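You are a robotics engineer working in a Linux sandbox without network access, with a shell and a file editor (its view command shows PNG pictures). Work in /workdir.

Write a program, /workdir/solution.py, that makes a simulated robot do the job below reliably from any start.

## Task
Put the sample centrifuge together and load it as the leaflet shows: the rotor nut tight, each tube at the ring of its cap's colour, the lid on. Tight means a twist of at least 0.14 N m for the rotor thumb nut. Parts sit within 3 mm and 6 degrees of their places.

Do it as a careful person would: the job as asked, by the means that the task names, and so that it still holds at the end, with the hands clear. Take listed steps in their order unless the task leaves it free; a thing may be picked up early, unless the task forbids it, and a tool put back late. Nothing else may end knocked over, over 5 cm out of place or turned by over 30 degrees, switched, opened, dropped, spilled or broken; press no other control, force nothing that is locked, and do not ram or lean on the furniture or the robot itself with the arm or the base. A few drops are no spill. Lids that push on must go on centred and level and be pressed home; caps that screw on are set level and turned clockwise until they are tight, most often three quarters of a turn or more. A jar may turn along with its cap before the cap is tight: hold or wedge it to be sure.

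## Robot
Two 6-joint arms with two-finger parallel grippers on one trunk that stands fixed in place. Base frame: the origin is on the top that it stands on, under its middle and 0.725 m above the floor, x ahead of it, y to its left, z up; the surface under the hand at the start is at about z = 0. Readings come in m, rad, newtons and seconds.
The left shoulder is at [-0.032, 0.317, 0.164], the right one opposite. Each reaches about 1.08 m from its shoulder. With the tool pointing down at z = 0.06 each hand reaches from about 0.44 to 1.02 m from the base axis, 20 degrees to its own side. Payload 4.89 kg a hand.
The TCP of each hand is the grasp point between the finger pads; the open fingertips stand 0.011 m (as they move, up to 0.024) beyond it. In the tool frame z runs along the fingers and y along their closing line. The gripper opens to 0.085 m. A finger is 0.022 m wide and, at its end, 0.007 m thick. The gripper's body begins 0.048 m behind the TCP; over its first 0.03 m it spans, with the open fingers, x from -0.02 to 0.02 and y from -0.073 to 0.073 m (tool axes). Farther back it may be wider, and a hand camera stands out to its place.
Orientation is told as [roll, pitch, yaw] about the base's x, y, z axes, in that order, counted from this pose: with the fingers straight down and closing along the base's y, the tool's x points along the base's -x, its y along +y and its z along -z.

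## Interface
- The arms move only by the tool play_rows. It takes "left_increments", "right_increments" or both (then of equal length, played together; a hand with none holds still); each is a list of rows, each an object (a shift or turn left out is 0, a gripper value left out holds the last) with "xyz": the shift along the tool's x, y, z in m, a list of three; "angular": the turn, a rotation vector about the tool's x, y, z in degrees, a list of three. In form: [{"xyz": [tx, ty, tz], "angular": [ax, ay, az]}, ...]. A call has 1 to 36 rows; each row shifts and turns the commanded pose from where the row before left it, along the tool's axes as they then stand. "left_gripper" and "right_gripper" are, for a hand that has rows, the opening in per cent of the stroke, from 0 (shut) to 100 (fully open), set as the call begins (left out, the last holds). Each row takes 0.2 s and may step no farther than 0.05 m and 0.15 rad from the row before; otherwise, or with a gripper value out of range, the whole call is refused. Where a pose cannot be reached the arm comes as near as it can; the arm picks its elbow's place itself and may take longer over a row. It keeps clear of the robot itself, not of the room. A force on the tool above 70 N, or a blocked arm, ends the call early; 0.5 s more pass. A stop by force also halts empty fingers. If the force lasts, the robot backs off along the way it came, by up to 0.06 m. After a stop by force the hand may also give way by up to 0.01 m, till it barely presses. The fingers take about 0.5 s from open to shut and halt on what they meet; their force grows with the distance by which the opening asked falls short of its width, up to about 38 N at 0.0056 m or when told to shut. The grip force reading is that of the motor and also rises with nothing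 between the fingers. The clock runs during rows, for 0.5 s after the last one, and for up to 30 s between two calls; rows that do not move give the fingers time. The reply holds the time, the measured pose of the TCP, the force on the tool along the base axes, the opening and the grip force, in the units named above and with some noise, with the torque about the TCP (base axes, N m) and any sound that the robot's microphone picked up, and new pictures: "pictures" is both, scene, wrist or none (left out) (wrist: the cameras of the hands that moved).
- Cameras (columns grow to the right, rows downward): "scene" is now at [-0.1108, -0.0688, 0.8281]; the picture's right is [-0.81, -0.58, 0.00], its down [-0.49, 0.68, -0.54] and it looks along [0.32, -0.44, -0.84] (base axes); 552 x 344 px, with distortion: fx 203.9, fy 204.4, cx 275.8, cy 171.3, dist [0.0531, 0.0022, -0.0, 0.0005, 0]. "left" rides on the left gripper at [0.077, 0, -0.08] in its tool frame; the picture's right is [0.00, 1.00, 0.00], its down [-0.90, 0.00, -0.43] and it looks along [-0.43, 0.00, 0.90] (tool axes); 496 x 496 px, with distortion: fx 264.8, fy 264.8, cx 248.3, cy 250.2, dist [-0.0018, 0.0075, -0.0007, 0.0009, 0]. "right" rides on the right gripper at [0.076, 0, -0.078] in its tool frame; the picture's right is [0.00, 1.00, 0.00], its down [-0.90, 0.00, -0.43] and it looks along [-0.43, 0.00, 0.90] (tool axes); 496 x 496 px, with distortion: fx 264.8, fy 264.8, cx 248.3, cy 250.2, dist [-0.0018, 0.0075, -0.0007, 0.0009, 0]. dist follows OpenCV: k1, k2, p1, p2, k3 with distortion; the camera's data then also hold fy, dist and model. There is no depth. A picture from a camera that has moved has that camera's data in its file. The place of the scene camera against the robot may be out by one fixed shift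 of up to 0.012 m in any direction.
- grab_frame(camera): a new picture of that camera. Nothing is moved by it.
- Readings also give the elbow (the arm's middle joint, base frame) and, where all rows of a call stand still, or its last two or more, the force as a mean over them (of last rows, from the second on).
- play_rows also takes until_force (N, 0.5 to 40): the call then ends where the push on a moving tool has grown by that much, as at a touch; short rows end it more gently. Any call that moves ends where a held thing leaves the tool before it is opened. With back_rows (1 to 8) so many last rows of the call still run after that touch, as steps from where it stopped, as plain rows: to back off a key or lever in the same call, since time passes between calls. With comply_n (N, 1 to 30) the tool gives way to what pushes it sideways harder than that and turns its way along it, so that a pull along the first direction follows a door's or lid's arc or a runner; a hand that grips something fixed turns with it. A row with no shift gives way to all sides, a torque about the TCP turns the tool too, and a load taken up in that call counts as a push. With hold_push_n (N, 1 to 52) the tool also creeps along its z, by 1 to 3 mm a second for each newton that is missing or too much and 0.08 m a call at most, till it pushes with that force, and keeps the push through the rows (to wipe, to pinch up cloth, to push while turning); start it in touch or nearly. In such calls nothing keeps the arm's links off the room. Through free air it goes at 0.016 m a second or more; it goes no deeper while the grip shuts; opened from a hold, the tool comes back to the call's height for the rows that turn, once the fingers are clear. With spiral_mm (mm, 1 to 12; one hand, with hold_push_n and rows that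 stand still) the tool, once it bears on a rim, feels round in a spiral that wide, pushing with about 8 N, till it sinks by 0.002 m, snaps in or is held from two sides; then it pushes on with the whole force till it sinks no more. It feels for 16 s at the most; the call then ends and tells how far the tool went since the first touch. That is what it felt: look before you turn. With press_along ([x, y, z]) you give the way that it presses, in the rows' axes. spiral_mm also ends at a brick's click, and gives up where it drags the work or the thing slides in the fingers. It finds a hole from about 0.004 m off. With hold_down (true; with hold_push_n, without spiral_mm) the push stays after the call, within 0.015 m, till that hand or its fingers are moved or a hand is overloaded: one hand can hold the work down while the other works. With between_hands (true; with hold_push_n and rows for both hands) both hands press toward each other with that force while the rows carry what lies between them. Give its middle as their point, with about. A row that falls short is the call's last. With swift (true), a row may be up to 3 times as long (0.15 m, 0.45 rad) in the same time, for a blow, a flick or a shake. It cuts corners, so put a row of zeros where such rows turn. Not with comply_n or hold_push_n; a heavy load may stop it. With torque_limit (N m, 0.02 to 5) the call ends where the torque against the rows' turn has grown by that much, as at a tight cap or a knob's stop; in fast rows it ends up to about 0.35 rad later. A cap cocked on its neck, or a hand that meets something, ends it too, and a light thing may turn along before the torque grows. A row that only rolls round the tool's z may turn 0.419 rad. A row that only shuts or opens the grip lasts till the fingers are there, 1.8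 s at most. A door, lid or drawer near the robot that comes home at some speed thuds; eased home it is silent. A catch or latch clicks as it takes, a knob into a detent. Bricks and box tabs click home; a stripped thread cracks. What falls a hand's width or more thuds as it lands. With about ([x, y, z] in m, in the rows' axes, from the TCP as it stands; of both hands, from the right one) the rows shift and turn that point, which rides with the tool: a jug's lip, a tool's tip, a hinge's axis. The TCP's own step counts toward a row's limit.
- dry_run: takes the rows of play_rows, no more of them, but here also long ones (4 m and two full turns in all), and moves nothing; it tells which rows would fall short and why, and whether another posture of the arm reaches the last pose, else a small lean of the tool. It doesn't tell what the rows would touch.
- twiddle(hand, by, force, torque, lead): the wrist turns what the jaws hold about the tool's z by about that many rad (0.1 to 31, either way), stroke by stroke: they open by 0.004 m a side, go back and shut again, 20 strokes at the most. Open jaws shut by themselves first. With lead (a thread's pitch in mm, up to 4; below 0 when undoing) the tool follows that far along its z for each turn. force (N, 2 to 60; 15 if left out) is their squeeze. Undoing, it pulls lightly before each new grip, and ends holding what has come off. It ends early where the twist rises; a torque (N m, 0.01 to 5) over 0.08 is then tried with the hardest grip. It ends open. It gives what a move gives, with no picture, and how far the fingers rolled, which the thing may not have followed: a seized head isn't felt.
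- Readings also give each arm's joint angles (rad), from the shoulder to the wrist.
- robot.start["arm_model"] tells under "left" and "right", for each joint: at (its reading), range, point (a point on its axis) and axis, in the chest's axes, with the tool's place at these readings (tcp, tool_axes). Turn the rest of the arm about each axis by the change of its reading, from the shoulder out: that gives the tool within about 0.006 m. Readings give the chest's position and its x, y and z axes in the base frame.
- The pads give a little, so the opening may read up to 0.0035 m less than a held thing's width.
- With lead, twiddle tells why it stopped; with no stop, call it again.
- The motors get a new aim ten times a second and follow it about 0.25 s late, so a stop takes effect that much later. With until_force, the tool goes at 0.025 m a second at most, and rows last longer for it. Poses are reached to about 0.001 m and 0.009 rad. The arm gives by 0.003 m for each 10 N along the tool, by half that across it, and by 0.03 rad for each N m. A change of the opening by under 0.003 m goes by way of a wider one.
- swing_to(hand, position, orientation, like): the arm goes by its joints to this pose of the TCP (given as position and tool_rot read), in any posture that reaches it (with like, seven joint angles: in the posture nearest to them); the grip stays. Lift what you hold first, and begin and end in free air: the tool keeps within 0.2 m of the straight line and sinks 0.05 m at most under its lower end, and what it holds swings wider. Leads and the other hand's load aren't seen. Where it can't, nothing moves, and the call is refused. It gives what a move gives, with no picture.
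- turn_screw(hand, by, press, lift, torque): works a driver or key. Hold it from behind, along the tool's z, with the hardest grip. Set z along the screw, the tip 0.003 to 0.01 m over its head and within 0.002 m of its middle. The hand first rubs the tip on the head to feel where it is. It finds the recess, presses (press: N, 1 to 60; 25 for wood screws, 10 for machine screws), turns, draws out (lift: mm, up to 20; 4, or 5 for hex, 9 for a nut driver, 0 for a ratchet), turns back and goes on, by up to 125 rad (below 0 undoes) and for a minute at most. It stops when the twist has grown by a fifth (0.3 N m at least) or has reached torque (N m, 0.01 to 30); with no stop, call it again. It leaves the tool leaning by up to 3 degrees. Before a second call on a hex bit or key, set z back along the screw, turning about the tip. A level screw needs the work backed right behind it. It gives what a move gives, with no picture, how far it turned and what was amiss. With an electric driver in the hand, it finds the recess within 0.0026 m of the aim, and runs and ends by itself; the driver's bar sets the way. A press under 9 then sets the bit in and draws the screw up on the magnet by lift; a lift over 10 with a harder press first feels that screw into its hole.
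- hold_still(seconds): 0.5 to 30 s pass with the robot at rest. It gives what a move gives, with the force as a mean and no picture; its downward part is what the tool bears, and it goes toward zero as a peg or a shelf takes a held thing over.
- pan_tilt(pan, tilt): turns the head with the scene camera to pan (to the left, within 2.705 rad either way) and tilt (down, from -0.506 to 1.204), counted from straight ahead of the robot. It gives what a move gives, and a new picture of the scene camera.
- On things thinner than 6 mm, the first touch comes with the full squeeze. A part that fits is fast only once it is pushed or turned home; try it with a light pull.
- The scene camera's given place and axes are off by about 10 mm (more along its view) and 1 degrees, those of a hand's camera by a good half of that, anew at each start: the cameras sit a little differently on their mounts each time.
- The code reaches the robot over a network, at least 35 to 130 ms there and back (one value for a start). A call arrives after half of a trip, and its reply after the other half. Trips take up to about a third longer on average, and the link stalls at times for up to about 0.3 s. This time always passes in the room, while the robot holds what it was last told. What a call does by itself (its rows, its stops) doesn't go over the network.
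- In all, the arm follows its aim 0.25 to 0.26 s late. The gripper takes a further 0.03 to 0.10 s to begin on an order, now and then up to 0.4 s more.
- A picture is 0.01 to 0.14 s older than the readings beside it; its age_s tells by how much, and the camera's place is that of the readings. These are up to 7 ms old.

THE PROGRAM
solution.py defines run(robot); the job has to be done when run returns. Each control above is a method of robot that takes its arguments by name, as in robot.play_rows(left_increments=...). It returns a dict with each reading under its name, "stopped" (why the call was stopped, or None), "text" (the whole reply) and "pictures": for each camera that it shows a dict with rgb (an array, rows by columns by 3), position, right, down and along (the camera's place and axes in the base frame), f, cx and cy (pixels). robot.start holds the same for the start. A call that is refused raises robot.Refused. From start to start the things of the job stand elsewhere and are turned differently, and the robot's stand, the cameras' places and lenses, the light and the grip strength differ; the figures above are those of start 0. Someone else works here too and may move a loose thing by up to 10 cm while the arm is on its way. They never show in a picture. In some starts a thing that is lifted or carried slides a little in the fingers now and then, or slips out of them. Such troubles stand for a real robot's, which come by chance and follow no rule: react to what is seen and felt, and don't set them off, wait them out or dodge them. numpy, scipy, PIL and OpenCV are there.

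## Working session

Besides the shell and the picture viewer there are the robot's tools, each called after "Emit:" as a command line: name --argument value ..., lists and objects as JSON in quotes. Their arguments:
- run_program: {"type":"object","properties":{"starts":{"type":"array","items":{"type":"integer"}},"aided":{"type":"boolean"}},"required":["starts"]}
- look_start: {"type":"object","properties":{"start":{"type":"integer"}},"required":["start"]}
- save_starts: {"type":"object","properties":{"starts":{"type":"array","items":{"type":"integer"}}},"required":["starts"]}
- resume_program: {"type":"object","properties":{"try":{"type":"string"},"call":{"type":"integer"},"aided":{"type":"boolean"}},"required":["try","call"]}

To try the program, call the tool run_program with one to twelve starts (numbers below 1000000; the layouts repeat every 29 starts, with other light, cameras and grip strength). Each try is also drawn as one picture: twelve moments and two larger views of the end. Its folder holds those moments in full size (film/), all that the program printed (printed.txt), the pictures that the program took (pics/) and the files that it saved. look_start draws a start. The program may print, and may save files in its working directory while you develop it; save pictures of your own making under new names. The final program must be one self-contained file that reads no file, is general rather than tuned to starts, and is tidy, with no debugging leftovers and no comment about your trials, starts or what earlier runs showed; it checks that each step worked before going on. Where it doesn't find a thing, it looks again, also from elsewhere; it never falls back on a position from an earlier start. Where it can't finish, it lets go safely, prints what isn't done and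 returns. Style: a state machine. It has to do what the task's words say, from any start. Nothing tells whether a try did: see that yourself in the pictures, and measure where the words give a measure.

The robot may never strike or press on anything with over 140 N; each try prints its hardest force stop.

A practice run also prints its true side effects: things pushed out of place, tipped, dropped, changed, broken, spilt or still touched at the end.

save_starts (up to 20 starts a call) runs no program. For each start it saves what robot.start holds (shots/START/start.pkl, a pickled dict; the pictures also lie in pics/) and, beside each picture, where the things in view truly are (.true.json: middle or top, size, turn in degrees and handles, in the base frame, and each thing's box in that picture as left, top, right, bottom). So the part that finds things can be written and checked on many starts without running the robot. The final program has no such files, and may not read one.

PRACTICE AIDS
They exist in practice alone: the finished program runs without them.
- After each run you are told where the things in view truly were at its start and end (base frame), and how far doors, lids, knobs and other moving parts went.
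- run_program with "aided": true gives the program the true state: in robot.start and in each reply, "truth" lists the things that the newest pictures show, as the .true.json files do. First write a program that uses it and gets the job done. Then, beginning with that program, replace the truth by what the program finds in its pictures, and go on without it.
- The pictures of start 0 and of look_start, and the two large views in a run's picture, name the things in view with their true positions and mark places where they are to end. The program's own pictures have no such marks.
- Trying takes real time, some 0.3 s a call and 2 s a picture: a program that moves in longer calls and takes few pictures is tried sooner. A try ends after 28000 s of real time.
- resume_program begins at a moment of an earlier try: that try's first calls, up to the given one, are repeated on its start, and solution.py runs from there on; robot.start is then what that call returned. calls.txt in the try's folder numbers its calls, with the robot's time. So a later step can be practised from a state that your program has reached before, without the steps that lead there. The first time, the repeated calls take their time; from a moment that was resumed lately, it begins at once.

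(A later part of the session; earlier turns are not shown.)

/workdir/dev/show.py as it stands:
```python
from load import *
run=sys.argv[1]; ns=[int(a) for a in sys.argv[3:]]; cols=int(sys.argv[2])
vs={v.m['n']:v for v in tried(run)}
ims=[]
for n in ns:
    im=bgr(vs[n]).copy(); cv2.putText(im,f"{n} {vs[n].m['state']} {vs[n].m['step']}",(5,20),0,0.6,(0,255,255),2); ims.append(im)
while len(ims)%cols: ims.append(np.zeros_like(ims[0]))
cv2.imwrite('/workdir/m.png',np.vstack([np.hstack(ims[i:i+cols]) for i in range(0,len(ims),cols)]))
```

View /workdir/runs/055_start244/film.png

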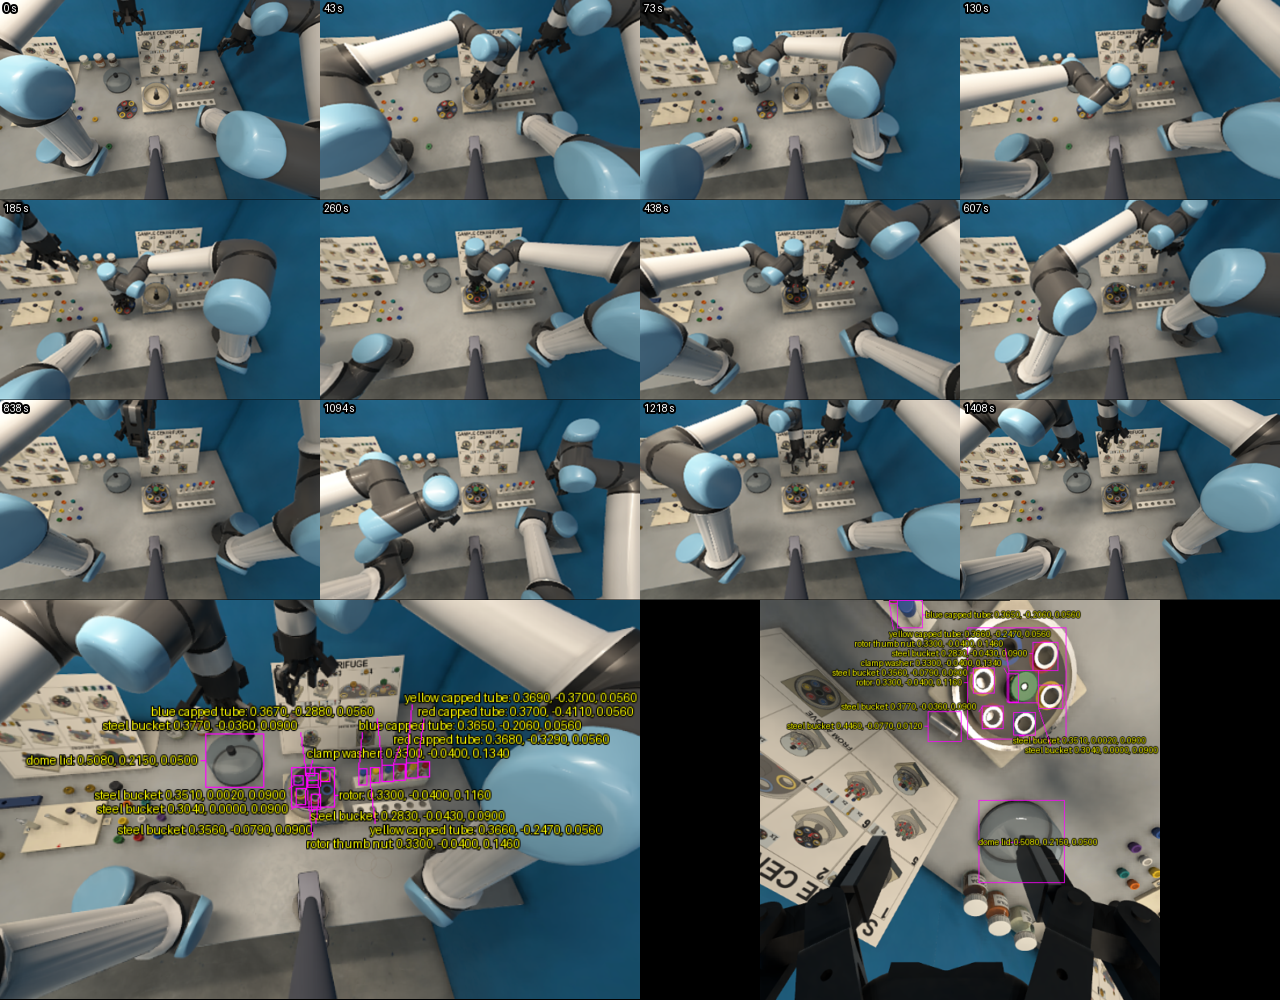

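```bash
cd /workdir/dev; python3 show.py 055_start244 2 382 389 396 410; grep -E '^    #(38[2-5]|39[0-2]) ' ../runs/055_start244/log.txt | cut -c1-330; cat ../src/cc_find.py
```

```text
    #382 r 5 {'right_gripper': 85.88235294117646} p[ 0.4487 -0.0746  0.0942] r[0.    0.449 0.185] w0.0729 F[0.5, -0.7, 0.6] e[ 1.3  2.6 -3.7] 
    #383 r 13 {'until_force': 5} p[ 0.4488 -0.077   0.0592] r[0.    0.445 0.19 ] w0.0729 F[1.8, 0.0, 0.9] e[ 2.3  2.1 20.9] stopped in row 9 (right hand): the force on the tool changed by as much as was asked; the commanded pose now lies on the row's line, as far along as the tool got
    #384 r 2  p[ 0.4471 -0.0768  0.0979] r[-0.002  0.442  0.195] w0.0729 F[-0.1, 0.1, 0.1] e[-0.5  0.  -0. ] 
    #385 r 9  p[ 0.4461 -0.0765  0.2122] r[0.    0.442 0.195] w0.0729 F[-0.9, -0.7, -0.4] e[-1.   0.3 -1.3] 
    #390 l 14 {'until_force': 5} p[ 0.448  -0.0768  0.0597] r[0.005 0.431 0.201] w0.0732 F[0.6, -0.5, 1.5] e[ 2.4 -1.3 24.3] stopped in row 10 (left hand): the force on the tool changed by as much as was asked; the commanded pose now lies on the row's line, as far along as the tool got
    #391 l 2  p[ 0.4459 -0.0775  0.0987] r[-0.007  0.445  0.188] w0.0732 F[0.3, -1.2, 0.4] e[-1.6 -0.3  0.8] 
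    #392 l 9  p[ 0.4462 -0.0778  0.2133] r[-0.004  0.452  0.182] w0.0732 F[0.1, 0.6, -0.4] e[ 0.3 -0.3 -0.2] 


# ---------------------------------------------------------------- finding the parts

@dataclass(eq=False)
class Thing:
    """A part on the bench."""
    kind: Kind
    place: Place
    score: float
    colour: str = ""

    @property
    def xy(self):
        return self.place.at(self.kind.height / 2 * UP)[:2]

    @property
    def lying(self):
        return self.place.axes[2, 2] < 0.5

    @property
    def sure(self):
        return self.score > (0.4 if self.kind.radius > 0.05 else 0.85)

    def cylinders(self):
        """Upright cylinders (x, y, radius, top) that hold it."""
        kind, z = self.kind, self.place.origin[2]
        if kind is BASE:
            corners = self.place.at(circle(0.1, 0.05, 4))
            return [(*self.xy, kind.radius, kind.height), (*self.xy, 0.06, 0.163),
                    *((x, y, 0.036, top) for x, y, top in corners)]
        if kind in (ROTOR, LID):
            return [(*self.xy, kind.radius, z + kind.floor), (*self.xy, kind.width / 2, z + kind.height)]
        if self.lying:
            axis = self.place.at(np.outer(np.linspace(0.005, kind.height - 0.005, 6), UP))
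            return [(x, y, kind.radius, 2 * kind.radius) for x, y, _ in axis]
        return [(*self.xy, kind.radius, z + kind.height)]


def chroma(rgb):
    """Hue angle and saturation."""
    red, green, blue = np.moveaxis(rgb, -1, 0)
    return np.arctan2(0.866 * (green - blue), red - (green + blue) / 2), 1 - rgb.min(-1) / (rgb.max(-1) + 0.02)


def tinted(rgb, colour, least=0.3):
    hue, saturation = chroma(rgb)
    middle, spread = HUES[colour]
    return (np.abs(wrap(hue - middle)) < spread) & (saturation > least)


def band(view, middle, inner, outer, count=24):
    """Colours on a level annulus, by radius and angle."""
    return view.colours(middle + np.linspace(inner, outer, 3)[:, None, None] * circle(1.0, 0.0, count))[0]


def edge_field(view, xs, ys, z):
    """The doubled direction of the edges in a level plane, of length near 1 where they are clear."""
    pixels = view.project(grid(xs, ys, z)).astype(np.float32)
    tones = cv2.remap(view.tones, pixels, None, cv2.INTER_LINEAR)
    return doubled_edges(tones, 0.144 * (xs[1] - xs[0])) * view.free(pixels)


def roundness(field, radius, spread):
    """At each cell, how well the edges follow a circle round it. Lengths are in cells."""
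    reach = math.ceil(radius + 2 * spread)
    x, y = np.mgrid[-reach:reach + 1, -reach:reach + 1]
    ring = np.exp(-0.5 * ((np.hypot(x, y) - radius) / spread) ** 2)
    angle = 2 * np.arctan2(x, y)
    return sum(cv2.filter2D(part, -1, (ring * wave(angle) / ring.sum()).astype(np.float32),
                            borderType=cv2.BORDER_CONSTANT) for part, wave in zip(field, (np.cos, np.sin)))


def brightness(colours):
    return float(np.median(colours.mean(-1))) + 0.01


def rotor_pattern(view, origin):
    """The yaw of the slot, which lies across the red rings, and how well the rings' colours fit it."""
    yaws = np.radians(np.arange(0, 180, 3))
    rims = ring_middles()[:, None] + circle(0.015, 0.0, 12)
    points = np.array([Place.upright(origin, origin[2], yaw).at(rims) for yaw in yaws])
    colours = view.colours(points.reshape(len(yaws), -1, 3))[0].reshape(len(yaws), 3, -1, 3)
    red, yellow, blue = (tinted(colours, colour).mean(2) for colour in COLOURS)
    shares = (red[:, 0] + np.maximum(yellow[:, 1] + blue[:, 2], blue[:, 1] + yellow[:, 2])) / 3
    weights = np.maximum(shares - 0.7 * shares.max(), 0)
    return float(np.angle(weights @ np.exp(2j * yaws)) / 2), float(shares.max())


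def cap_colour(colours):
    """How clearly these colours are those of a tube's cap, from 0 to 1, and of which."""
    share, colour = max((tinted(colours, colour, 0.25).mean(), colour) for colour in COLOURS)
    return ramp(share, 0.5, 0.9), colour


def unpainted(colours):
    """1 if these colours may be those of bare steel, which mirrors grey and the walls' blue."""
    return ramp(max(tinted(colours, colour).mean() for colour in ("red", "yellow", "green")), 0.5, 0.2)


def likeness(view, kind, place):
    """How well the colours fit this kind of part, from 0 to 1, and a tube's colour."""
    origin, top = place.origin, place.at(kind.height * UP)
    if place.axes[2, 2] < 0.5:
        colours = view.colours(place.at(grid([0.0], np.linspace(-0.005, 0.005, 5), 0.0)
                                        + np.linspace(-0.004, 0.004, 5)[:, None, None] * UP + kind.hold * UP))[0]
        return cap_colour(colours) if kind is TUBE else (unpainted(colours), "")
    if kind is ROTOR:
        return ramp(rotor_pattern(view, origin)[1], 0.15, 0.4), ""
    if kind is TUBE:
        return cap_colour(band(view, top, 0.001, 0.007))
    if kind in (WASHER, NUT):
        hole, face = band(view, top, 0.0, 0.002), band(view, top, 0.0075, 0.013)
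        level = brightness(face)
        pierced = np.linalg.norm(hole.mean((0, 1)) - face.mean((0, 1))) / level
        uneven = np.linalg.norm(face[0].mean(0) - face[-1].mean(0)) / level
        glare = 0.7 * ramp(level / brightness(band(view, top, 0.021, 0.026)), 1.1, 1.3) * (kind is WASHER)
        paint = ramp(tinted(face, "green" if kind is NUT else "yellow", 0.2).mean(), 0.5, 0.9)
        return max(paint, glare) * ramp(pierced - uneven, 0.0, 0.2), ""
    if kind is BUCKET:
        inside, rim, beside = (band(view, top, *radii) for radii in ((0.002, 0.0075), (0.011, 0.013), (0.017, 0.021)))
        hollow = ramp(max(brightness(rim), brightness(beside)) / brightness(inside), 0.95, 1.3)
        in_rack = ramp(brightness(beside), 1.15, 1.4) * ramp(brightness(rim) / brightness(beside), 1.1, 1.0)
        grey_inside, grey_rim = (ramp(np.median(chroma(part)[1]), 0.45, 0.25) for part in (inside, rim))
        plain = unpainted(rim) * max(grey_inside, 0.8 * grey_rim, 0.7)
        return hollow * plain * (1 - 0.5 * in_rack) * ramp(brightness(beside), 0.15, 0.4), ""
    dark, wide = band(view, top, 0.007, 0.011), band(view, origin + 0.06 * UP, 0.035, 0.055)
    warmth = float(np.median((wide[..., 0] - wide[..., 2]) / (wide.mean(-1) + 0.01)))
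    tone = ramp(warmth, -0.03, 0.03) if kind is BASE else ramp(warmth, 0.06, 0.0)
    return tone * ramp(brightness(wide) / brightness(dark), 1.1, 1.5), ""


def window(middle, reach, step):
    """x and y of a square grid round a point, as far as it lies over the bench."""
    span = np.arange(-reach, reach + step, step)
    xs = middle[0] + span
    return xs[(xs > BENCH[0]) & (xs < BENCH[1])], middle[1] + span


def peaks(scores, spacing, least):
    """The cells where the scores peak, best first."""
    cells = np.argwhere((scores == maximum_filter(scores, int(spacing) | 1)) & (scores > least))
    return cells[np.argsort(-scores[tuple(cells.T)])]


def find(view, kind, middle=None, reach=0.42, z=None):
    """Upright parts of one kind that a picture seems to show, within reach of the middle, best first."""
    z = kind.stands if z is None else z
    middle = view.ground((248, 220), z) if middle is None else middle
    step = 0.0025 if kind.radius > 0.05 else 0.0014 if reach > 0.2 else 0.001
    xs, ys = window(middle, reach + kind.radius + 0.004, step)
    if len(xs) < 3:
        return []
    fields = {height: edge_field(view, xs, ys, z + height) for height in {mark[1] for mark in kind.marks}}
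    scores = sum(share * roundness(fields[height], radius / step, 0.8) for radius, height, share in kind.marks)
    things = []
    for i, j in peaks(scores, kind.radius / step, 0.22)[:80]:
        place = Place.upright((xs[i], ys[j]), z)
        if apart(place.origin, middle) <= reach and np.linalg.norm(place.origin - view.eye) < 0.62:
            like, colour = likeness(view, kind, place)
            if like * scores[i, j] > 0.2:
                yaw = rotor_pattern(view, place.origin)[0] if kind is ROTOR else 0.0
                things.append(Thing(kind, Place.upright(place.origin, z, yaw), like * float(scores[i, j]), colour))
    return sorted(things, key=lambda thing: -thing.score)


def likeness_of_profile(field, kind, yaw, step):
    """At each cell, how well the edges follow a part that lies there: its profile, and streaks that end with it."""
    place, reach = lying_place(kind, (0, 0), yaw), math.ceil((0.5 * kind.height + 0.03) / step)
    points, tangents = outline(kind, (UP - place.origin) @ place.axes)
    groups = [(1.0, points * (1, 1.08, 1), tangents)]
    for weight, low, high in ((0.6, 0.005, kind.height - 0.005), (-0.25, -0.02, -0.005),
                              (-0.25, kind.height + 0.005, kind.height + 0.02)):
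        streaks = np.mgrid[0:1, -0.01:0.01:15j, low:high:40j].reshape(3, -1).T
        groups.append((weight, streaks, np.tile(UP, (len(streaks), 1))))
    kernel = np.zeros((2 * reach + 1, 2 * reach + 1), np.complex64)
    for weight, points, tangents in groups:
        cells, along = np.rint(place.at(points)[:, :2] / step).astype(int) + reach, tangents @ place.axes.T
        np.add.at(kernel, tuple(cells.T), weight * np.exp(2j * np.arctan2(-along[:, 1], along[:, 0])) / len(cells))
    return sum(cv2.filter2D(part, -1, cv2.GaussianBlur(wave, (0, 0), 0.8), borderType=cv2.BORDER_CONSTANT)
               for part, wave in zip(field, (kernel.real, kernel.imag)))


def find_lying(view, kind, middle=None, reach=0.33, odds=None):
    """Parts of one kind that a picture seems to show fallen over, within reach of the middle, best first.

    odds weighs the cells of the bench as they show in a view.
    """
    middle, step = view.eye if middle is None else middle, 0.0014
    xs, ys = window(middle, reach + kind.height / 2, step)
    if not kind.lies or len(xs) < 3:
        return []
    field = edge_field(view, xs, ys, kind.radius)
    best, yaws = np.zeros((2, len(xs), len(ys)), np.float32)
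    for yaw in np.radians(np.arange(0, 360, 7.5)):
        scores = likeness_of_profile(field, kind, yaw, step)
        best, yaws = np.maximum(best, scores), np.where(scores > best, yaw, yaws)
    if odds:
        best *= odds(view, grid(xs, ys, 0.0))
    things = []
    for i, j in peaks(best, 15, 0.25):
        if len(things) < 8 and apart((xs[i], ys[j]), middle) <= reach:
            place = lying_place(kind, (xs[i], ys[j]), yaws[i, j])
            like, colour = max(likeness(view, kind, each) for each in (place, reversed_place(kind, place)))
            if like > 0.5:
                seen = remeasured(view, Thing(kind, place, like, colour))
                score = like * float(best[i, j]) * ramp(seen.match, 0.1, 0.7) * (seen.shown > 0.7)
                things.append(Thing(kind, seen.place, score, colour))
    return sorted((thing for thing in things if thing.score > 0.25), key=lambda thing: -thing.score)


def remeasured(view, thing):
    """The best fit of a thing within a few millimetres of its supposed place; of a lying one, either way round."""
    kind, steps = thing.kind, np.linspace(-0.005, 0.005, 11)
    if thing.lying:
        places = thing.place, reversed_place(kind, thing.place)
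        spans, slack = (0, steps, 1.6 * steps, 25 * steps, 0, 0), (0, 0.002, 0.002, 0.06, 0, 0)
    else:
        places = [thing.place]
        spans, slack = (steps, steps, 0, 0, 0, 0), (0.002, 0.002, 0, 0, 0, 0.05 * (kind is ROTOR))
    fits = []
    for place in places:
        changes = np.stack(np.meshgrid(*spans), axis=-1).reshape(-1, 6)
        seen = max(likely_fits(view, kind, place, changes, slack), key=lambda each: each.match)
        like, colour = likeness(view, kind, seen.place) if kind is TUBE else (1.0, "")
        fits.append(seen._replace(place=at_rest(kind, seen.place),
                                  match=seen.match * (like > 0 and colour == thing.colour)))
    return max(fits, key=lambda each: each.match)


def fuse(sightings, kind):
    """Weigh what several pictures show of one kind: each that has the place in view counts for or against.

    One clear sighting keeps a find as a doubtful one, however the others vote.
    """
    seeds = sorted((thing for _, things in sightings for thing in things), key=lambda thing: -thing.score)

    def same(one, other):
        near = 0.025 if kind.radius > 0.05 else 0.01 if one.lying else 0.005
        return apart(one.xy, other.xy) < near and one.lying == other.lying

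    fused = []
    for seed in seeds[:150]:
        if any(same(seed, thing) for thing in fused):
            continue
        top, votes, spots = seed.place.at(kind.marks[0][1] * UP), [], []
        for view, things in sightings:
            alike = [thing for thing in things if same(thing, seed) and thing.colour == seed.colour]
            trust = ramp(np.linalg.norm(top - view.eye), 0.7, 0.35)
            if alike:
                votes.append((trust * (alike[0].score - 0.25), (top - view.eye)[:2] / (top - view.eye)[2]))
                spots.append((alike[0].xy, trust * alike[0].score + 1e-6))
            elif view.shows(top + circle(kind.radius, 0.0, 8)):
                votes.append((-0.3 * trust, None))
        score, slants = 0.0, []
        for vote, slant in sorted(votes, key=lambda item: -item[0]):
            repeated = slant is not None and any(np.linalg.norm(slant - other) < 0.3 for other in slants)
            score += 0.2 * vote if repeated else vote
            slants += [] if slant is None else [slant]
        score = max(score, 0.3 * (max(vote for vote, _ in votes) - 0.2))
        shift = np.average([spot for spot, _ in spots], axis=0, weights=[weight for _, weight in spots]) - seed.xy
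        fused.append(Thing(kind, seed.place._replace(origin=seed.place.origin + point(shift, 0)), score, seed.colour))
    kept = []
    for thing in sorted(fused, key=lambda thing: -thing.score):
        if thing.score > 0 and all(apart(thing.xy, other.xy) > 1.8 * kind.radius for other in kept):
            kept.append(thing)
    return kept


def mount_from(views, rotor):
    """The camera's mount that makes its pictures of the rotor agree, or None if they do not."""
    seen = []
    for view in views:
        things = [thing for lift in (-0.014, -0.005, 0.005, 0.014)
                  for thing in find(view, ROTOR, rotor.origin, 0.13, rotor.origin[2] + lift)]
        if things:
            guess = max(things, key=lambda thing: thing.score).place
            alone = fit([view], ROTOR, guess, (0.005, 0.005, 0.01, 0.02, 0.02, 0.05), reaches=(6, 4, 2.5, 1.5))
            if alone.match > 0.6:
                seen.append((view, alone.place))
    if len(seen) < 4:
        return None
    first = seen[0][1]
    start, rings = Place.upright(first.origin, rotor.origin[2], first.yaw), ring_middles()
    pixels = [view.project(place.at(rings if abs(wrap(place.yaw - first.yaw)) < 1.57 else rings * (-1, -1, 1)))
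              for view, place in seen]
    mount_slack = np.array([0.006, 0.006, 0.01, 0.012, 0.012, 0.012])

    def misses(values):
        points = start.changed(np.array([*values[6:9], 0, 0, values[9]])).at(rings)
        off = [view.project(points, view.given.changed(values[:6])) - known for (view, _), known in zip(seen, pixels)]
        return np.concatenate([np.ravel(off) / 0.3, values[:6] / mount_slack, [values[8] / 0.001]])

    values = least_squares(misses, np.zeros(10), x_scale=0.01).x
    trial = [View(view.picture, view.given, values[:6], view.tool, view.opening) for view, _ in seen]
    joint = fit(trial, ROTOR, start.changed(np.array([*values[6:9], 0, 0, values[9]])),
                (0.002, 0.002, 0.001, 0, 0, 0.02), mount_slack)
    return joint.mount if joint.match > 0.7 else None


def with_best_tilt(view, kind, seen, was, closing, slack):
    """A fit of a long part is ruled by its top: swing it about that, and no farther from its old tilt than it pays."""
    swung = [seen.place.changed(np.r_[0, 0, 0, tilt * closing], kind.height)
             for tilt in np.arange(-0.3, 0.31, 0.04) if kind.collar]
    return max([seen, *(fit([view], kind, place, slack, reaches=(3, 2, 1.5)) for place in swung)],
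               key=lambda each: each.hits * each.match - 100 * np.linalg.norm(each.place.axes[:, 2] - was.axes[:, 2]))


def in_hand(view, kind, held):
    """How a held part sits: as it was taken, unless a slid place fits the picture much better."""
    frame = Place(*view.tool)
    was = held.carried_by(frame)
    if kind is ROTOR:
        tight, loose = (0.002, 0.002, 0.002, 0.03, 0.03, 0.05), (0.003, 0.003, 0.003, 0.08, 0.08, 0.08)
    else:
        tight, loose = (0.0005, 0.0007, 0.0005, 0.005, 0.015, 0), (0.0015, 0.0007, 0.0015, 0.01, 0.05, 0)
    best = fit([view], kind, was, tight, reaches=(3, 2, 1.5))
    if best.match < 0.8:
        closing = frame.axes[:, 1] @ was.axes
        outs, ups, tilts = np.mgrid[-0.009:0.0091:0.001, -0.012:0.0161:0.001, -0.4:0.41:0.04].reshape(3, -1, 1)
        changes = np.hstack([outs * np.cross(closing, UP) + ups * UP, tilts * closing])
        better = [slid for slid in likely_fits(view, kind, was, changes, loose)
                  if slid.hits > best.hits and slid.match > max(best.match + 0.15, 0.5)]
        if better:
            best = with_best_tilt(view, kind, max(better, key=lambda slid: slid.match), was, closing, tight)
    return best._replace(place=best.place.within(frame))


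def is_home(views, kind, seat, colour):
    """Whether the pictures show a part on this seat, and a tube with a cap of this colour."""
    seen = fit(views, kind, seat, (0.0015, 0.0015, 0, 0, 0, 0), above=ROTOR_TOP * (kind is not LID))
    if kind in (WASHER, NUT, TUBE):
        like, tint = max(likeness(view, kind, seen.place) for view in views)
        if like < 0.3 or tint != colour:
            return False
    return seen.match > 0.45 and apart(seen.place.origin, seat.origin) < 0.0025
```

View /workdir/m.png

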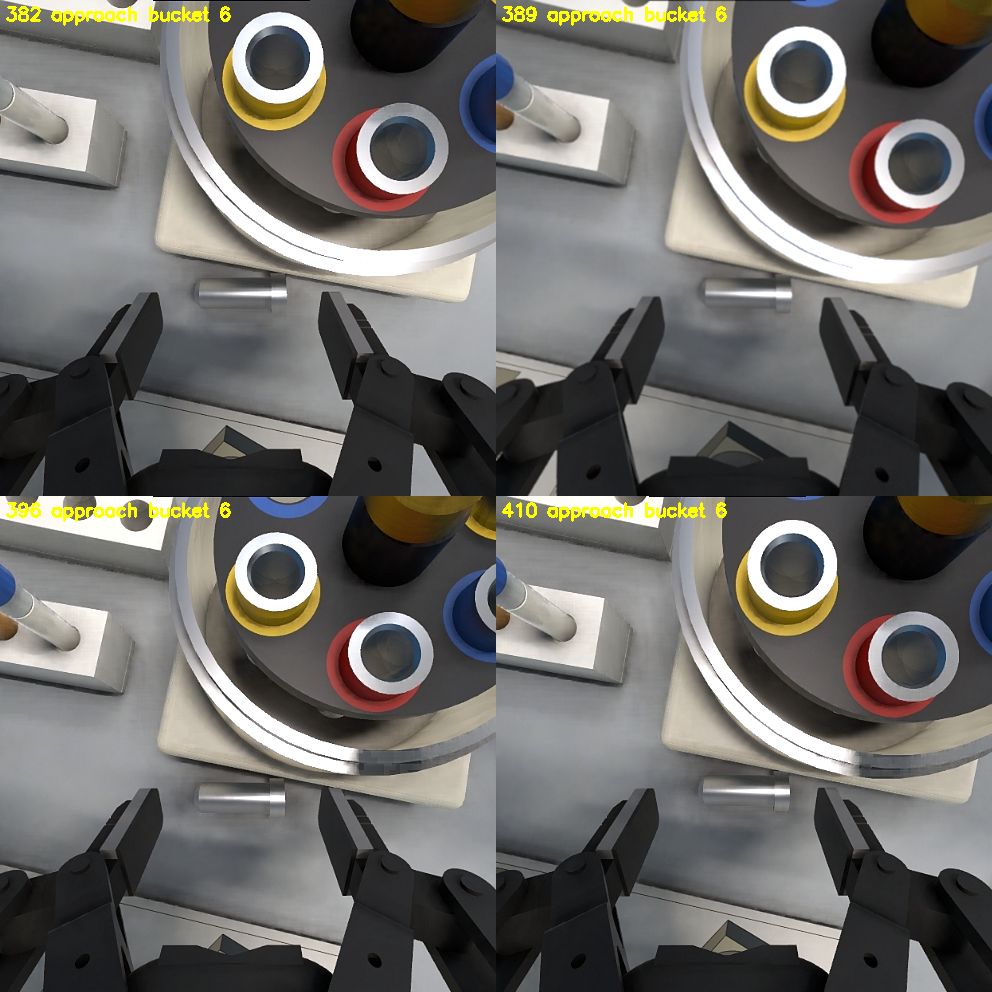

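```bash
cd /workdir; cat src/b_arm.py; cat dev/drop2.py; cat dev/snap.py
```

```text
# ---------------------------------------------------------------- poses and arms

STROKE = 0.085
TIP = 0.0235                                    # fingertips beyond the TCP, when half shut or less
PAD = 0.011                                     # half the width of a finger
LENS = np.array([0.077, 0.0, -0.08])            # hand camera in the tool frame


class Pose(NamedTuple):
    """A tool pose with a level closing line; a positive pitch brings the camera on top."""
    p: np.ndarray
    yaw: float = 0.0
    pitch: float = 0.0

    @property
    def axes(self):
        cy, sy = math.cos(self.yaw), math.sin(self.yaw)
        cp, sp = math.cos(self.pitch), math.sin(self.pitch)
        return np.array([[-cy * cp, -sy, -cy * sp], [-sy * cp, cy, -sy * sp], [sp, 0.0, -cp]])

    @property
    def frame(self):
        return Place(self.p, self.axes)

    def shifted(self, by):
        return self._replace(p=self.p + by)

    def at_height(self, z):
        return self._replace(p=point(self.p, z))


class Place(NamedTuple):
    """Where a thing is: its origin (of a part, the middle of its underside), and its axes as columns."""
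    origin: np.ndarray
    axes: np.ndarray

    @classmethod
    def upright(cls, xy, z, yaw=0.0):
        return cls(point(xy, z), Rotation.from_rotvec(yaw * UP).as_matrix())

    @property
    def yaw(self):
        return bearing(self.axes[:, 0])

    def at(self, local):
        """Points of the part in the frame that the place is given in."""
        return np.asarray(local) @ self.axes.T + self.origin

    def within(self, frame):
        return Place((self.origin - frame.origin) @ frame.axes, frame.axes.T @ self.axes)

    def carried_by(self, frame):
        return Place(frame.at(self.origin), frame.axes @ self.axes)

    def changed(self, change, pivot=0.0):
        """Shifted along its own axes, and turned about them at the height of the pivot."""
        axes = self.axes @ Rotation.from_rotvec(change[3:]).as_matrix()
        return Place(self.at(change[:3] + pivot * UP) - pivot * axes[:, 2], axes)


def point(xy, z):
    return np.array([xy[0], xy[1], z], float)


def heading(angle):
    return np.array([math.cos(angle), math.sin(angle), 0.0])


def bearing(vector):
    return math.atan2(vector[1], vector[0])


def wrap(angle, period=2 * math.pi):
    return (angle + period / 2) % period - period / 2


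def apart(a, b):
    """Level distance between two points."""
    return math.hypot(a[0] - b[0], a[1] - b[1])


def ramp(value, low, high):
    """0 at low and 1 at high, with a straight line between."""
    return float(np.clip((value - low) / (high - low), 0, 1))


def chain(start, end, radius, count):
    """Balls (x, y, z, radius) strung along a line."""
    balls = np.empty((count, 4))
    balls[:, :3] = start + np.linspace(0, 1, count)[:, None] * np.subtract(end, start)
    balls[:, 3] = radius
    return balls


def ball_gap(a, b):
    """The smallest gap between two sets of balls."""
    distance = np.linalg.norm(a[:, None, :3] - b[None, :, :3], axis=2)
    return float((distance - a[:, None, 3] - b[None, :, 3]).min())


def hidden(eye, points, balls):
    """Which points lie behind one of the balls, as seen from the eye."""
    rays = points - eye
    length = np.linalg.norm(rays, axis=1, keepdims=True)
    centres = balls[:, :3] - eye
    ahead = (rays / length) @ centres.T
    along = np.clip(ahead, 0, length)
    return ((centres ** 2).sum(1) - 2 * along * ahead + along ** 2 < balls[:, 3] ** 2).any(axis=1)


def placed(balls, pose):
    """Balls given in the tool frame, in the base frame."""
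    return np.column_stack([balls[:, :3] @ pose.axes.T + pose.p, balls[:, 3]])


class Body(NamedTuple):
    """An arm in one pose, as balls."""
    shoulder: np.ndarray
    links: np.ndarray
    hand: np.ndarray
    fingers: np.ndarray
    roll: float
    aside: np.ndarray           # the way that the shoulder housing points

    @property
    def balls(self):
        return np.vstack(self[:4])


class Arm:
    """Inverse kinematics of one arm in its elbow-up posture. The two arms mirror each other."""
    SHOULDER_Z, UPPER, FORE, OFFSET, WRIST, TOOL = 0.164, 0.425, 0.392, 0.134, 0.1, 0.242
    HAND = np.array([[0, 0, -0.115, 0.042], [0, 0, -0.155, 0.042], [0, 0, -0.2, 0.042],
                     [0.082, 0, -0.097, 0.027], [0.055, 0, -0.12, 0.018], [-0.04, 0, -0.095, 0.021],
                     [0, 0, -0.07, 0.024], [0, 0.04, -0.068, 0.023], [0, -0.04, -0.068, 0.023]])

    def __init__(self, name, model):
        self.side = 1.0 if name == "right" else -1.0
        self.foot = point(model["point"][0], 0.0)
        self.column = chain(self.foot + 0.005 * UP, self.foot + 0.18 * UP, 0.075, 6)

    def azimuth(self, pose):
        """Bearing and distance of the wrist from the arm's own axis."""
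        wrist = pose.p - self.TOOL * pose.axes[:, 2] - self.foot
        return bearing(wrist), math.hypot(wrist[0], wrist[1])

    def body(self, pose, opening=STROKE):
        """The arm's balls in this pose, or None if the joints do not allow it."""
        axes = pose.axes
        along = axes[:, 2]
        wrist = pose.p - self.TOOL * along
        direction, radius = self.azimuth(pose)
        if radius < self.OFFSET + 0.015:
            return None
        ahead = heading(direction - self.side * math.asin(self.OFFSET / radius))
        aside = self.side * np.array([-ahead[1], ahead[0], 0.0])
        pitching = math.hypot(along @ ahead, along[2])
        if pitching < 0.35 or along[2] > 0.05:
            return None
        stub = (-along[2] * ahead + (along @ ahead) * UP) / pitching
        hub = self.foot + self.SHOULDER_Z * UP
        knuckle = wrist - self.WRIST * stub
        out, up = (knuckle - hub) @ ahead, knuckle[2] - self.SHOULDER_Z
        span = math.hypot(out, up)
        if not 0.159 < span < 0.795:
            return None
        fold = math.acos((self.UPPER ** 2 + span ** 2 - self.FORE ** 2) / (2 * self.UPPER * span))
        lean = math.atan2(out, up) - fold
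        roll = math.atan2(stub @ axes[:, 1], -stub @ axes[:, 0])
        if lean < -1.55 or abs(roll) > 2.9:
            return None
        elbow = hub + self.UPPER * (math.sin(lean) * ahead + math.cos(lean) * UP)
        shoulder = np.vstack([chain(hub + 0.04 * aside, hub + 0.158 * aside, 0.061, 4),
                              chain(hub + 0.138 * aside, elbow + 0.138 * aside, 0.052, 10)])
        links = np.vstack([chain(elbow + 0.02 * aside, elbow + 0.15 * aside, 0.07, 4),
                           chain(elbow + 0.007 * aside, knuckle - 0.127 * aside, 0.041, 10),
                           chain(knuckle - 0.147 * aside, knuckle, 0.042, 4),
                           chain(knuckle, wrist + 0.01 * stub, 0.043, 3),
                           chain(wrist, wrist - 0.025 * along, 0.043, 2)])
        half = opening / 2
        finger = np.array([[0, half + 0.003, TIP - 0.008, 0.01], [0, half + 0.005, 0, 0.012],
                           [0, half + 0.01, -0.02, 0.015], [0, half + 0.013, -0.042, 0.02]])
        fingers = np.vstack([finger, finger * [1, -1, 1, 1]])
        return Body(shoulder, links, placed(self.HAND, pose), placed(fingers, pose), roll, aside)

    def reach(self, lean, bend):
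        """How far out and up these angles of the shoulder and the elbow put a tool that points down."""
        out = self.UPPER * math.sin(lean) + self.FORE * math.sin(lean + bend) + self.WRIST
        return out, self.SHOULDER_Z + self.UPPER * math.cos(lean) + self.FORE * math.cos(lean + bend) - self.TOOL

    def tucked(self, turn, roll):
        """The tool pose and joint angles of the arm drawn in close, for these angles of its first and last joint."""
        lean, bend = -0.75, 1.9
        out, z = self.reach(lean, bend)
        ahead, aside = heading(self.side * turn), heading(self.side * (turn + math.pi / 2))
        pose = Pose(point(self.foot + out * ahead + self.OFFSET * aside, z), wrap(self.side * (turn - roll)))
        return pose, [turn, lean, 0.0, bend, lean + bend, math.pi / 2, roll]

    def self_gap(self, body, load):
        """Gap between the wrist, hand or load and this arm's own column and upper arm."""
        outer = np.vstack([body.links[-5:], body.hand, body.fingers, load])
        return ball_gap(outer, np.vstack([self.column, body.shoulder]))

    def guard_gap(self, balls):
        """Gap to the rounded disc about this arm's foot that the controller keeps the arms out of."""
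        out = np.linalg.norm(balls[:, :2] - self.foot[:2], axis=1) - 0.085
        off = np.abs(balls[:, 2] - 0.053) - 0.011
        return float((np.hypot(np.maximum(out, 0), np.maximum(off, 0)) - balls[:, 3]).min()) - 0.017

    def sweep(self, start, end, step):
        """Poses from start to end that swing round the arm's axis instead of cutting across it."""
        ends = []
        for pose in (start, end):
            direction, radius = self.azimuth(pose)
            direction = wrap(direction)
            plane = direction - self.side * math.asin(min(1.0, self.OFFSET / radius))
            yaw = plane + wrap(pose.yaw - plane)
            ends.append(np.array([direction, radius, pose.p[2], yaw, pose.pitch]))
        change = np.abs(ends[1] - ends[0])
        length = math.hypot(change[0] * max(ends[0][1], ends[1][1]), *change[1:3])
        count = math.ceil(max((length + self.TOOL * (change[4] + change[3] * abs(end.pitch))) / step,
                              math.hypot(*change[3:]) / (3.2 * step), 1))
        poses = []
        for direction, radius, z, yaw, pitch in np.linspace(*ends, count + 1)[1:]:
            tool = self.TOOL * Pose(UP, yaw, pitch).axes[:, 2]
            poses.append(Pose(point(self.foot + radius * heading(direction) + tool, z), yaw, pitch))
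        return poses


def hook(job, say):
    # practice only: shortened job in which three buckets are let fall
    job.steps = [s for s in job.steps if s.kind is BUCKET and s.ring < 3]
    for t in [t for t in job.room.things if t.kind is BUCKET and not (job.plan and t is job.plan.thing)][2:]: t.colour = 'x'
    done = set(); grip0 = job.grip; rng = np.random.default_rng(int(1e4 * abs(job.rig.pose('left').p).sum()))
    def grip():
        r = grip0(); rig, h = job.rig, job.hand
        if job.steps[0] not in done:
            done.add(job.steps[0]); here = rig.pose(h)
            for k in range(30):
                p = Pose(point(job.plan.thing.xy + rng.normal(0, 0.004, 2), job.kind.height + 0.075), here.yaw + rng.uniform(-1, 1), rng.choice([-0.35, 0.35]))
                if rig.gap(h, p, 0.05, low=True) > 0.008:
                    try: rig.travel(h, p)
                    except NoWay: continue
                    rig.play(h, [], 0.06, rest=8); say('  DROPPED at', p); print('dropped', job.kind.name, np.round(p.p, 3))
                    raise Trouble('practice drop')
        return r
    job.grip = grip
# usage: snap.py RUN CALL  -> dev/snap_.py
import sys,pickle,zlib,base64
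snaps,bare,am=pickle.load(open(f'/workdir/runs/{sys.argv[1]}/snaps.pkl','rb'))
S=dict(snaps[int(sys.argv[2])],bare=bare,arm_model=am); print(S['state'],S['steps'][:1])
if len(sys.argv)>3: S['state']=sys.argv[3]
open('/workdir/dev/snap_.py','w').write("\nimport zlib, base64\nSNAP = pickle.loads(zlib.decompress(base64.b64decode(%r)))\n"%base64.b64encode(zlib.compress(pickle.dumps(S))).decode())
```

```bash
cd /workdir; grep -v '^    #' runs/054_start244/log.txt | awk '/bucket 6/{f=1} f' | cut -c1-160 | head -36; grep -v '^    #' runs/054_start243/log.txt | awk '/tube 6/{f=1} f' | grep -E 'plan|spot|cands|GRIP' | cut -c1-160 | head -40; grep -E "until_force': 5.*stopped" runs/054_start243/log.txt runs/054_start244/log.txt | cut -c1-190
```

```text
CHOOSE [bucket 6] #221 t=704 cpu=101
  plan 38.82 left [0.4841 0.1069]  -0.59 0.35 False
APPROACH [bucket 6] #221 t=704 cpu=102
  spot ([0.512, 0.0916, 0.0108], [1.8, 2.3, 0.0], np.float64(0.74))
GRIP [bucket 6] #223 t=708 cpu=106
  TROUBLE the fingers met something on their way to the bucket
RECOVER [bucket 6] #225 t=715 cpu=106
CHOOSE [bucket 6] #226 t=718 cpu=106
  plan 47.9 right [0.4858 0.109 ]  -0.59 0.35 False
APPROACH [bucket 6] #226 t=718 cpu=106
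  spot ([0.513, 0.093, 0.0108], [1.0, 1.4, 0.0], np.float64(0.89))
CHOOSE [bucket 6] #230 t=726 cpu=111
INSPECT [bucket 6] #230 t=726 cpu=111
  cands [(0.4865, 0.1104, 2.56, 1.0)]
CHOOSE [bucket 6] #238 t=748 cpu=113
INSPECT [bucket 6] #238 t=748 cpu=114
  cands [(0.4868, 0.1106, 2.56, 1.0)]
CHOOSE [bucket 6] #242 t=766 cpu=116
INSPECT [bucket 6] #242 t=766 cpu=116
  cands [(0.4868, 0.1106, 2.56, 1.0)]
CHOOSE [bucket 6] #246 t=784 cpu=118
INSPECT [bucket 6] #246 t=784 cpu=118
  cands [(0.4865, 0.1105, 2.56, 1.0)]
CHOOSE [bucket 6] #250 t=801 cpu=119
INSPECT [bucket 6] #250 t=801 cpu=120
  cands [(0.4868, 0.1106, 2.56, 1.0)]
CHOOSE [bucket 6] #254 t=819 cpu=121
INSPECT [bucket 6] #254 t=819 cpu=121
  cands [(0.4865, 0.1106, 2.55, 1.0)]
CHOOSE [bucket 6] #258 t=836 cpu=123
INSPECT [bucket 6] #258 t=836 cpu=123
  cands [(0.4866, 0.1106, 2.56, 1.0)]
CHOOSE [bucket 6] #262 t=854 cpu=125
INSPECT [bucket 6] #262 t=854 cpu=125
  cands [(0.4867, 0.1105, 2.56, 1.0)]
CHOOSE [bucket 6] #266 t=872 cpu=127
  plan 26.25 right [ 0.303  -0.5161] blue 1.57 0.0 False
  spot ([0.3031, -0.565, 0.0078], [0.3, 1.0, 0.0], np.float64(0.86))
GRIP [tube 6] #315 t=939 cpu=105
  plan 29.5 right [ 0.3028 -0.5151] blue -1.57 0.09 False
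  spot ([0.3028, -0.5654, 0.0078], [-0.2, -0.4, 0.0], np.float64(0.69))
GRIP [tube 6] #320 t=954 cpu=108
  plan 30.25 right [ 0.3027 -0.5154] blue 1.57 -0.26 False
  spot ([0.3029, -0.565, 0.0078], [0.1, 0.4, 0.0], np.float64(0.9))
GRIP [tube 6] #325 t=969 cpu=111
  plan 33.72 right [ 0.3028 -0.515 ] blue -1.57 0.26 False
  spot ([0.3026, -0.5653, 0.0078], [-0.3, -0.4, 0.0], np.float64(0.72))
GRIP [tube 6] #330 t=984 cpu=114
  plan 35.22 right [ 0.3025 -0.5154] blue 1.57 0.0 False
  spot ([0.3022, -0.5646, 0.0078], [-0.4, 0.7, 0.0], np.float64(0.88))
GRIP [tube 6] #335 t=999 cpu=116
  plan 36.46 right [ 0.3023 -0.5147] blue -1.57 0.44 False
  spot ([0.3028, -0.5655, 0.0078], [0.6, -0.9, 0.0], np.float64(0.74))
GRIP [tube 6] #340 t=1013 cpu=118
  plan 41.05 right [ 0.3027 -0.5155] blue -1.57 0.6 False
  spot None
  cands []
  cands [(0.128, -0.4247, np.False_, 0.11)]
  cands []
  cands [(0.2788, 0.1483, np.False_, 0.14)]
  cands []
  cands [(0.3019, -0.5153, 1.55, 1.01)]
  plan 42.9 right [ 0.3019 -0.5153] blue -1.59 0.68 False
  spot ([0.3025, -0.5652, 0.0078], [1.5, 0.1, 0.0], np.float64(0.57))
GRIP [tube 6] #417 t=1358 cpu=282
  plan 43.34 right [ 0.3026 -0.5152] blue -1.57 0.44 False
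  spot ([0.3078, -0.5659, 0.0078], [5.2, -0.7, 0.0], np.float64(0.6))
GRIP [tube 6] #422 t=1367 cpu=284
  plan 43.23 right [ 0.307  -0.5159] blue -1.55 0.0 False
  spot ([0.3047, -0.5648, 0.0078], [-3.1, 1.1, 0.0], np.float64(0.76))
GRIP [tube 6] #427 t=1378 cpu=287
  plan 45.91 right [ 0.3054 -0.5149] blue 1.56 -0.35 False
  spot None
  cands [(0.2961, -0.5158, 1.56, 0.9)]
  plan 50.87 right [ 0.2961 -0.5158] blue 1.56 -0.26 False
  spot None
runs/054_start243/log.txt:    #316 r 14 {'until_force': 5} p[ 0.3031 -0.5143  0.0653] r[-0.001 -0.004  1.566] w0.0311 F[0.0, 0.0, 0.9] e[ 2.4  3.1 33.2] stopped in row 8 (right hand): the fo
runs/054_start243/log.txt:    #321 r 14 {'until_force': 5} p[ 0.3028 -0.5491  0.0662] r[ 0.001  0.089 -1.564] w0.0313 F[0.8, -0.3, 1.5] e[-0.9  0.4 31.7] stopped in row 8 (right hand): the f
runs/054_start243/log.txt:    #326 r 14 {'until_force': 5} p[ 0.3028 -0.4804  0.0674] r[-0.002 -0.258  1.569] w0.0315 F[0.2, 1.1, 0.4] e[ 0.7 -1.4 33.1] stopped in row 8 (right hand): the fo
runs/054_start243/log.txt:    #331 r 14 {'until_force': 5} p[ 0.3036 -0.5133  0.0673] r[-0.002  0.26  -1.564] w0.0313 F[0.4, -0.8, 1.7] e[ 1.2  0.  32.7] stopped in row 8 (right hand): the f
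runs/054_start243/log.txt:    #336 r 14 {'until_force': 5} p[ 0.302  -0.5485  0.0651] r[-0.004 -0.001  1.571] w0.0313 F[0.1, 0.0, 1.6] e[-1.2 -0.6 31.2] stopped in row 8 (right hand): the fo
runs/054_start243/log.txt:    #341 r 14 {'until_force': 5} p[ 0.3018 -0.4836  0.0678] r[-0.004  0.44  -1.576] w0.0313 F[-0.9, -1.0, 2.1] e[-0.6  0.2 32.5] stopped in row 8 (right hand): the 
runs/054_start243/log.txt:    #418 r 14 {'until_force': 5} p[ 0.3017 -0.5177  0.067 ] r[ 0.002  0.681 -1.573] w0.0302 F[0.1, -0.5, 1.0] e[ -1.2 -25.6  35.3] stopped in row 6 (right hand): th
runs/054_start243/log.txt:    #423 r 14 {'until_force': 5} p[ 0.3069 -0.5494  0.0679] r[ 0.     0.443 -1.559] w0.0302 F[0.3, -1.2, 1.2] e[-0.7 -1.4 32.2] stopped in row 8 (right hand): the f
runs/054_start243/log.txt:    #428 r 14 {'until_force': 5} p[ 0.3057 -0.5497  0.0657] r[-0.004 -0.004 -1.566] w0.0302 F[0.1, 0.3, 0.8] e[-1.7  0.4 31.9] stopped in row 8 (right hand): the fo
runs/054_start244/log.txt:    #224 l 14 {'until_force': 5} p[0.5024 0.0963 0.0504] r[-0.002  0.349 -0.588] w0.0377 F[-0.2, -0.7, 0.9] e[-2.6 -1.6 16.2] stopped in row 11 (left hand): the for
```

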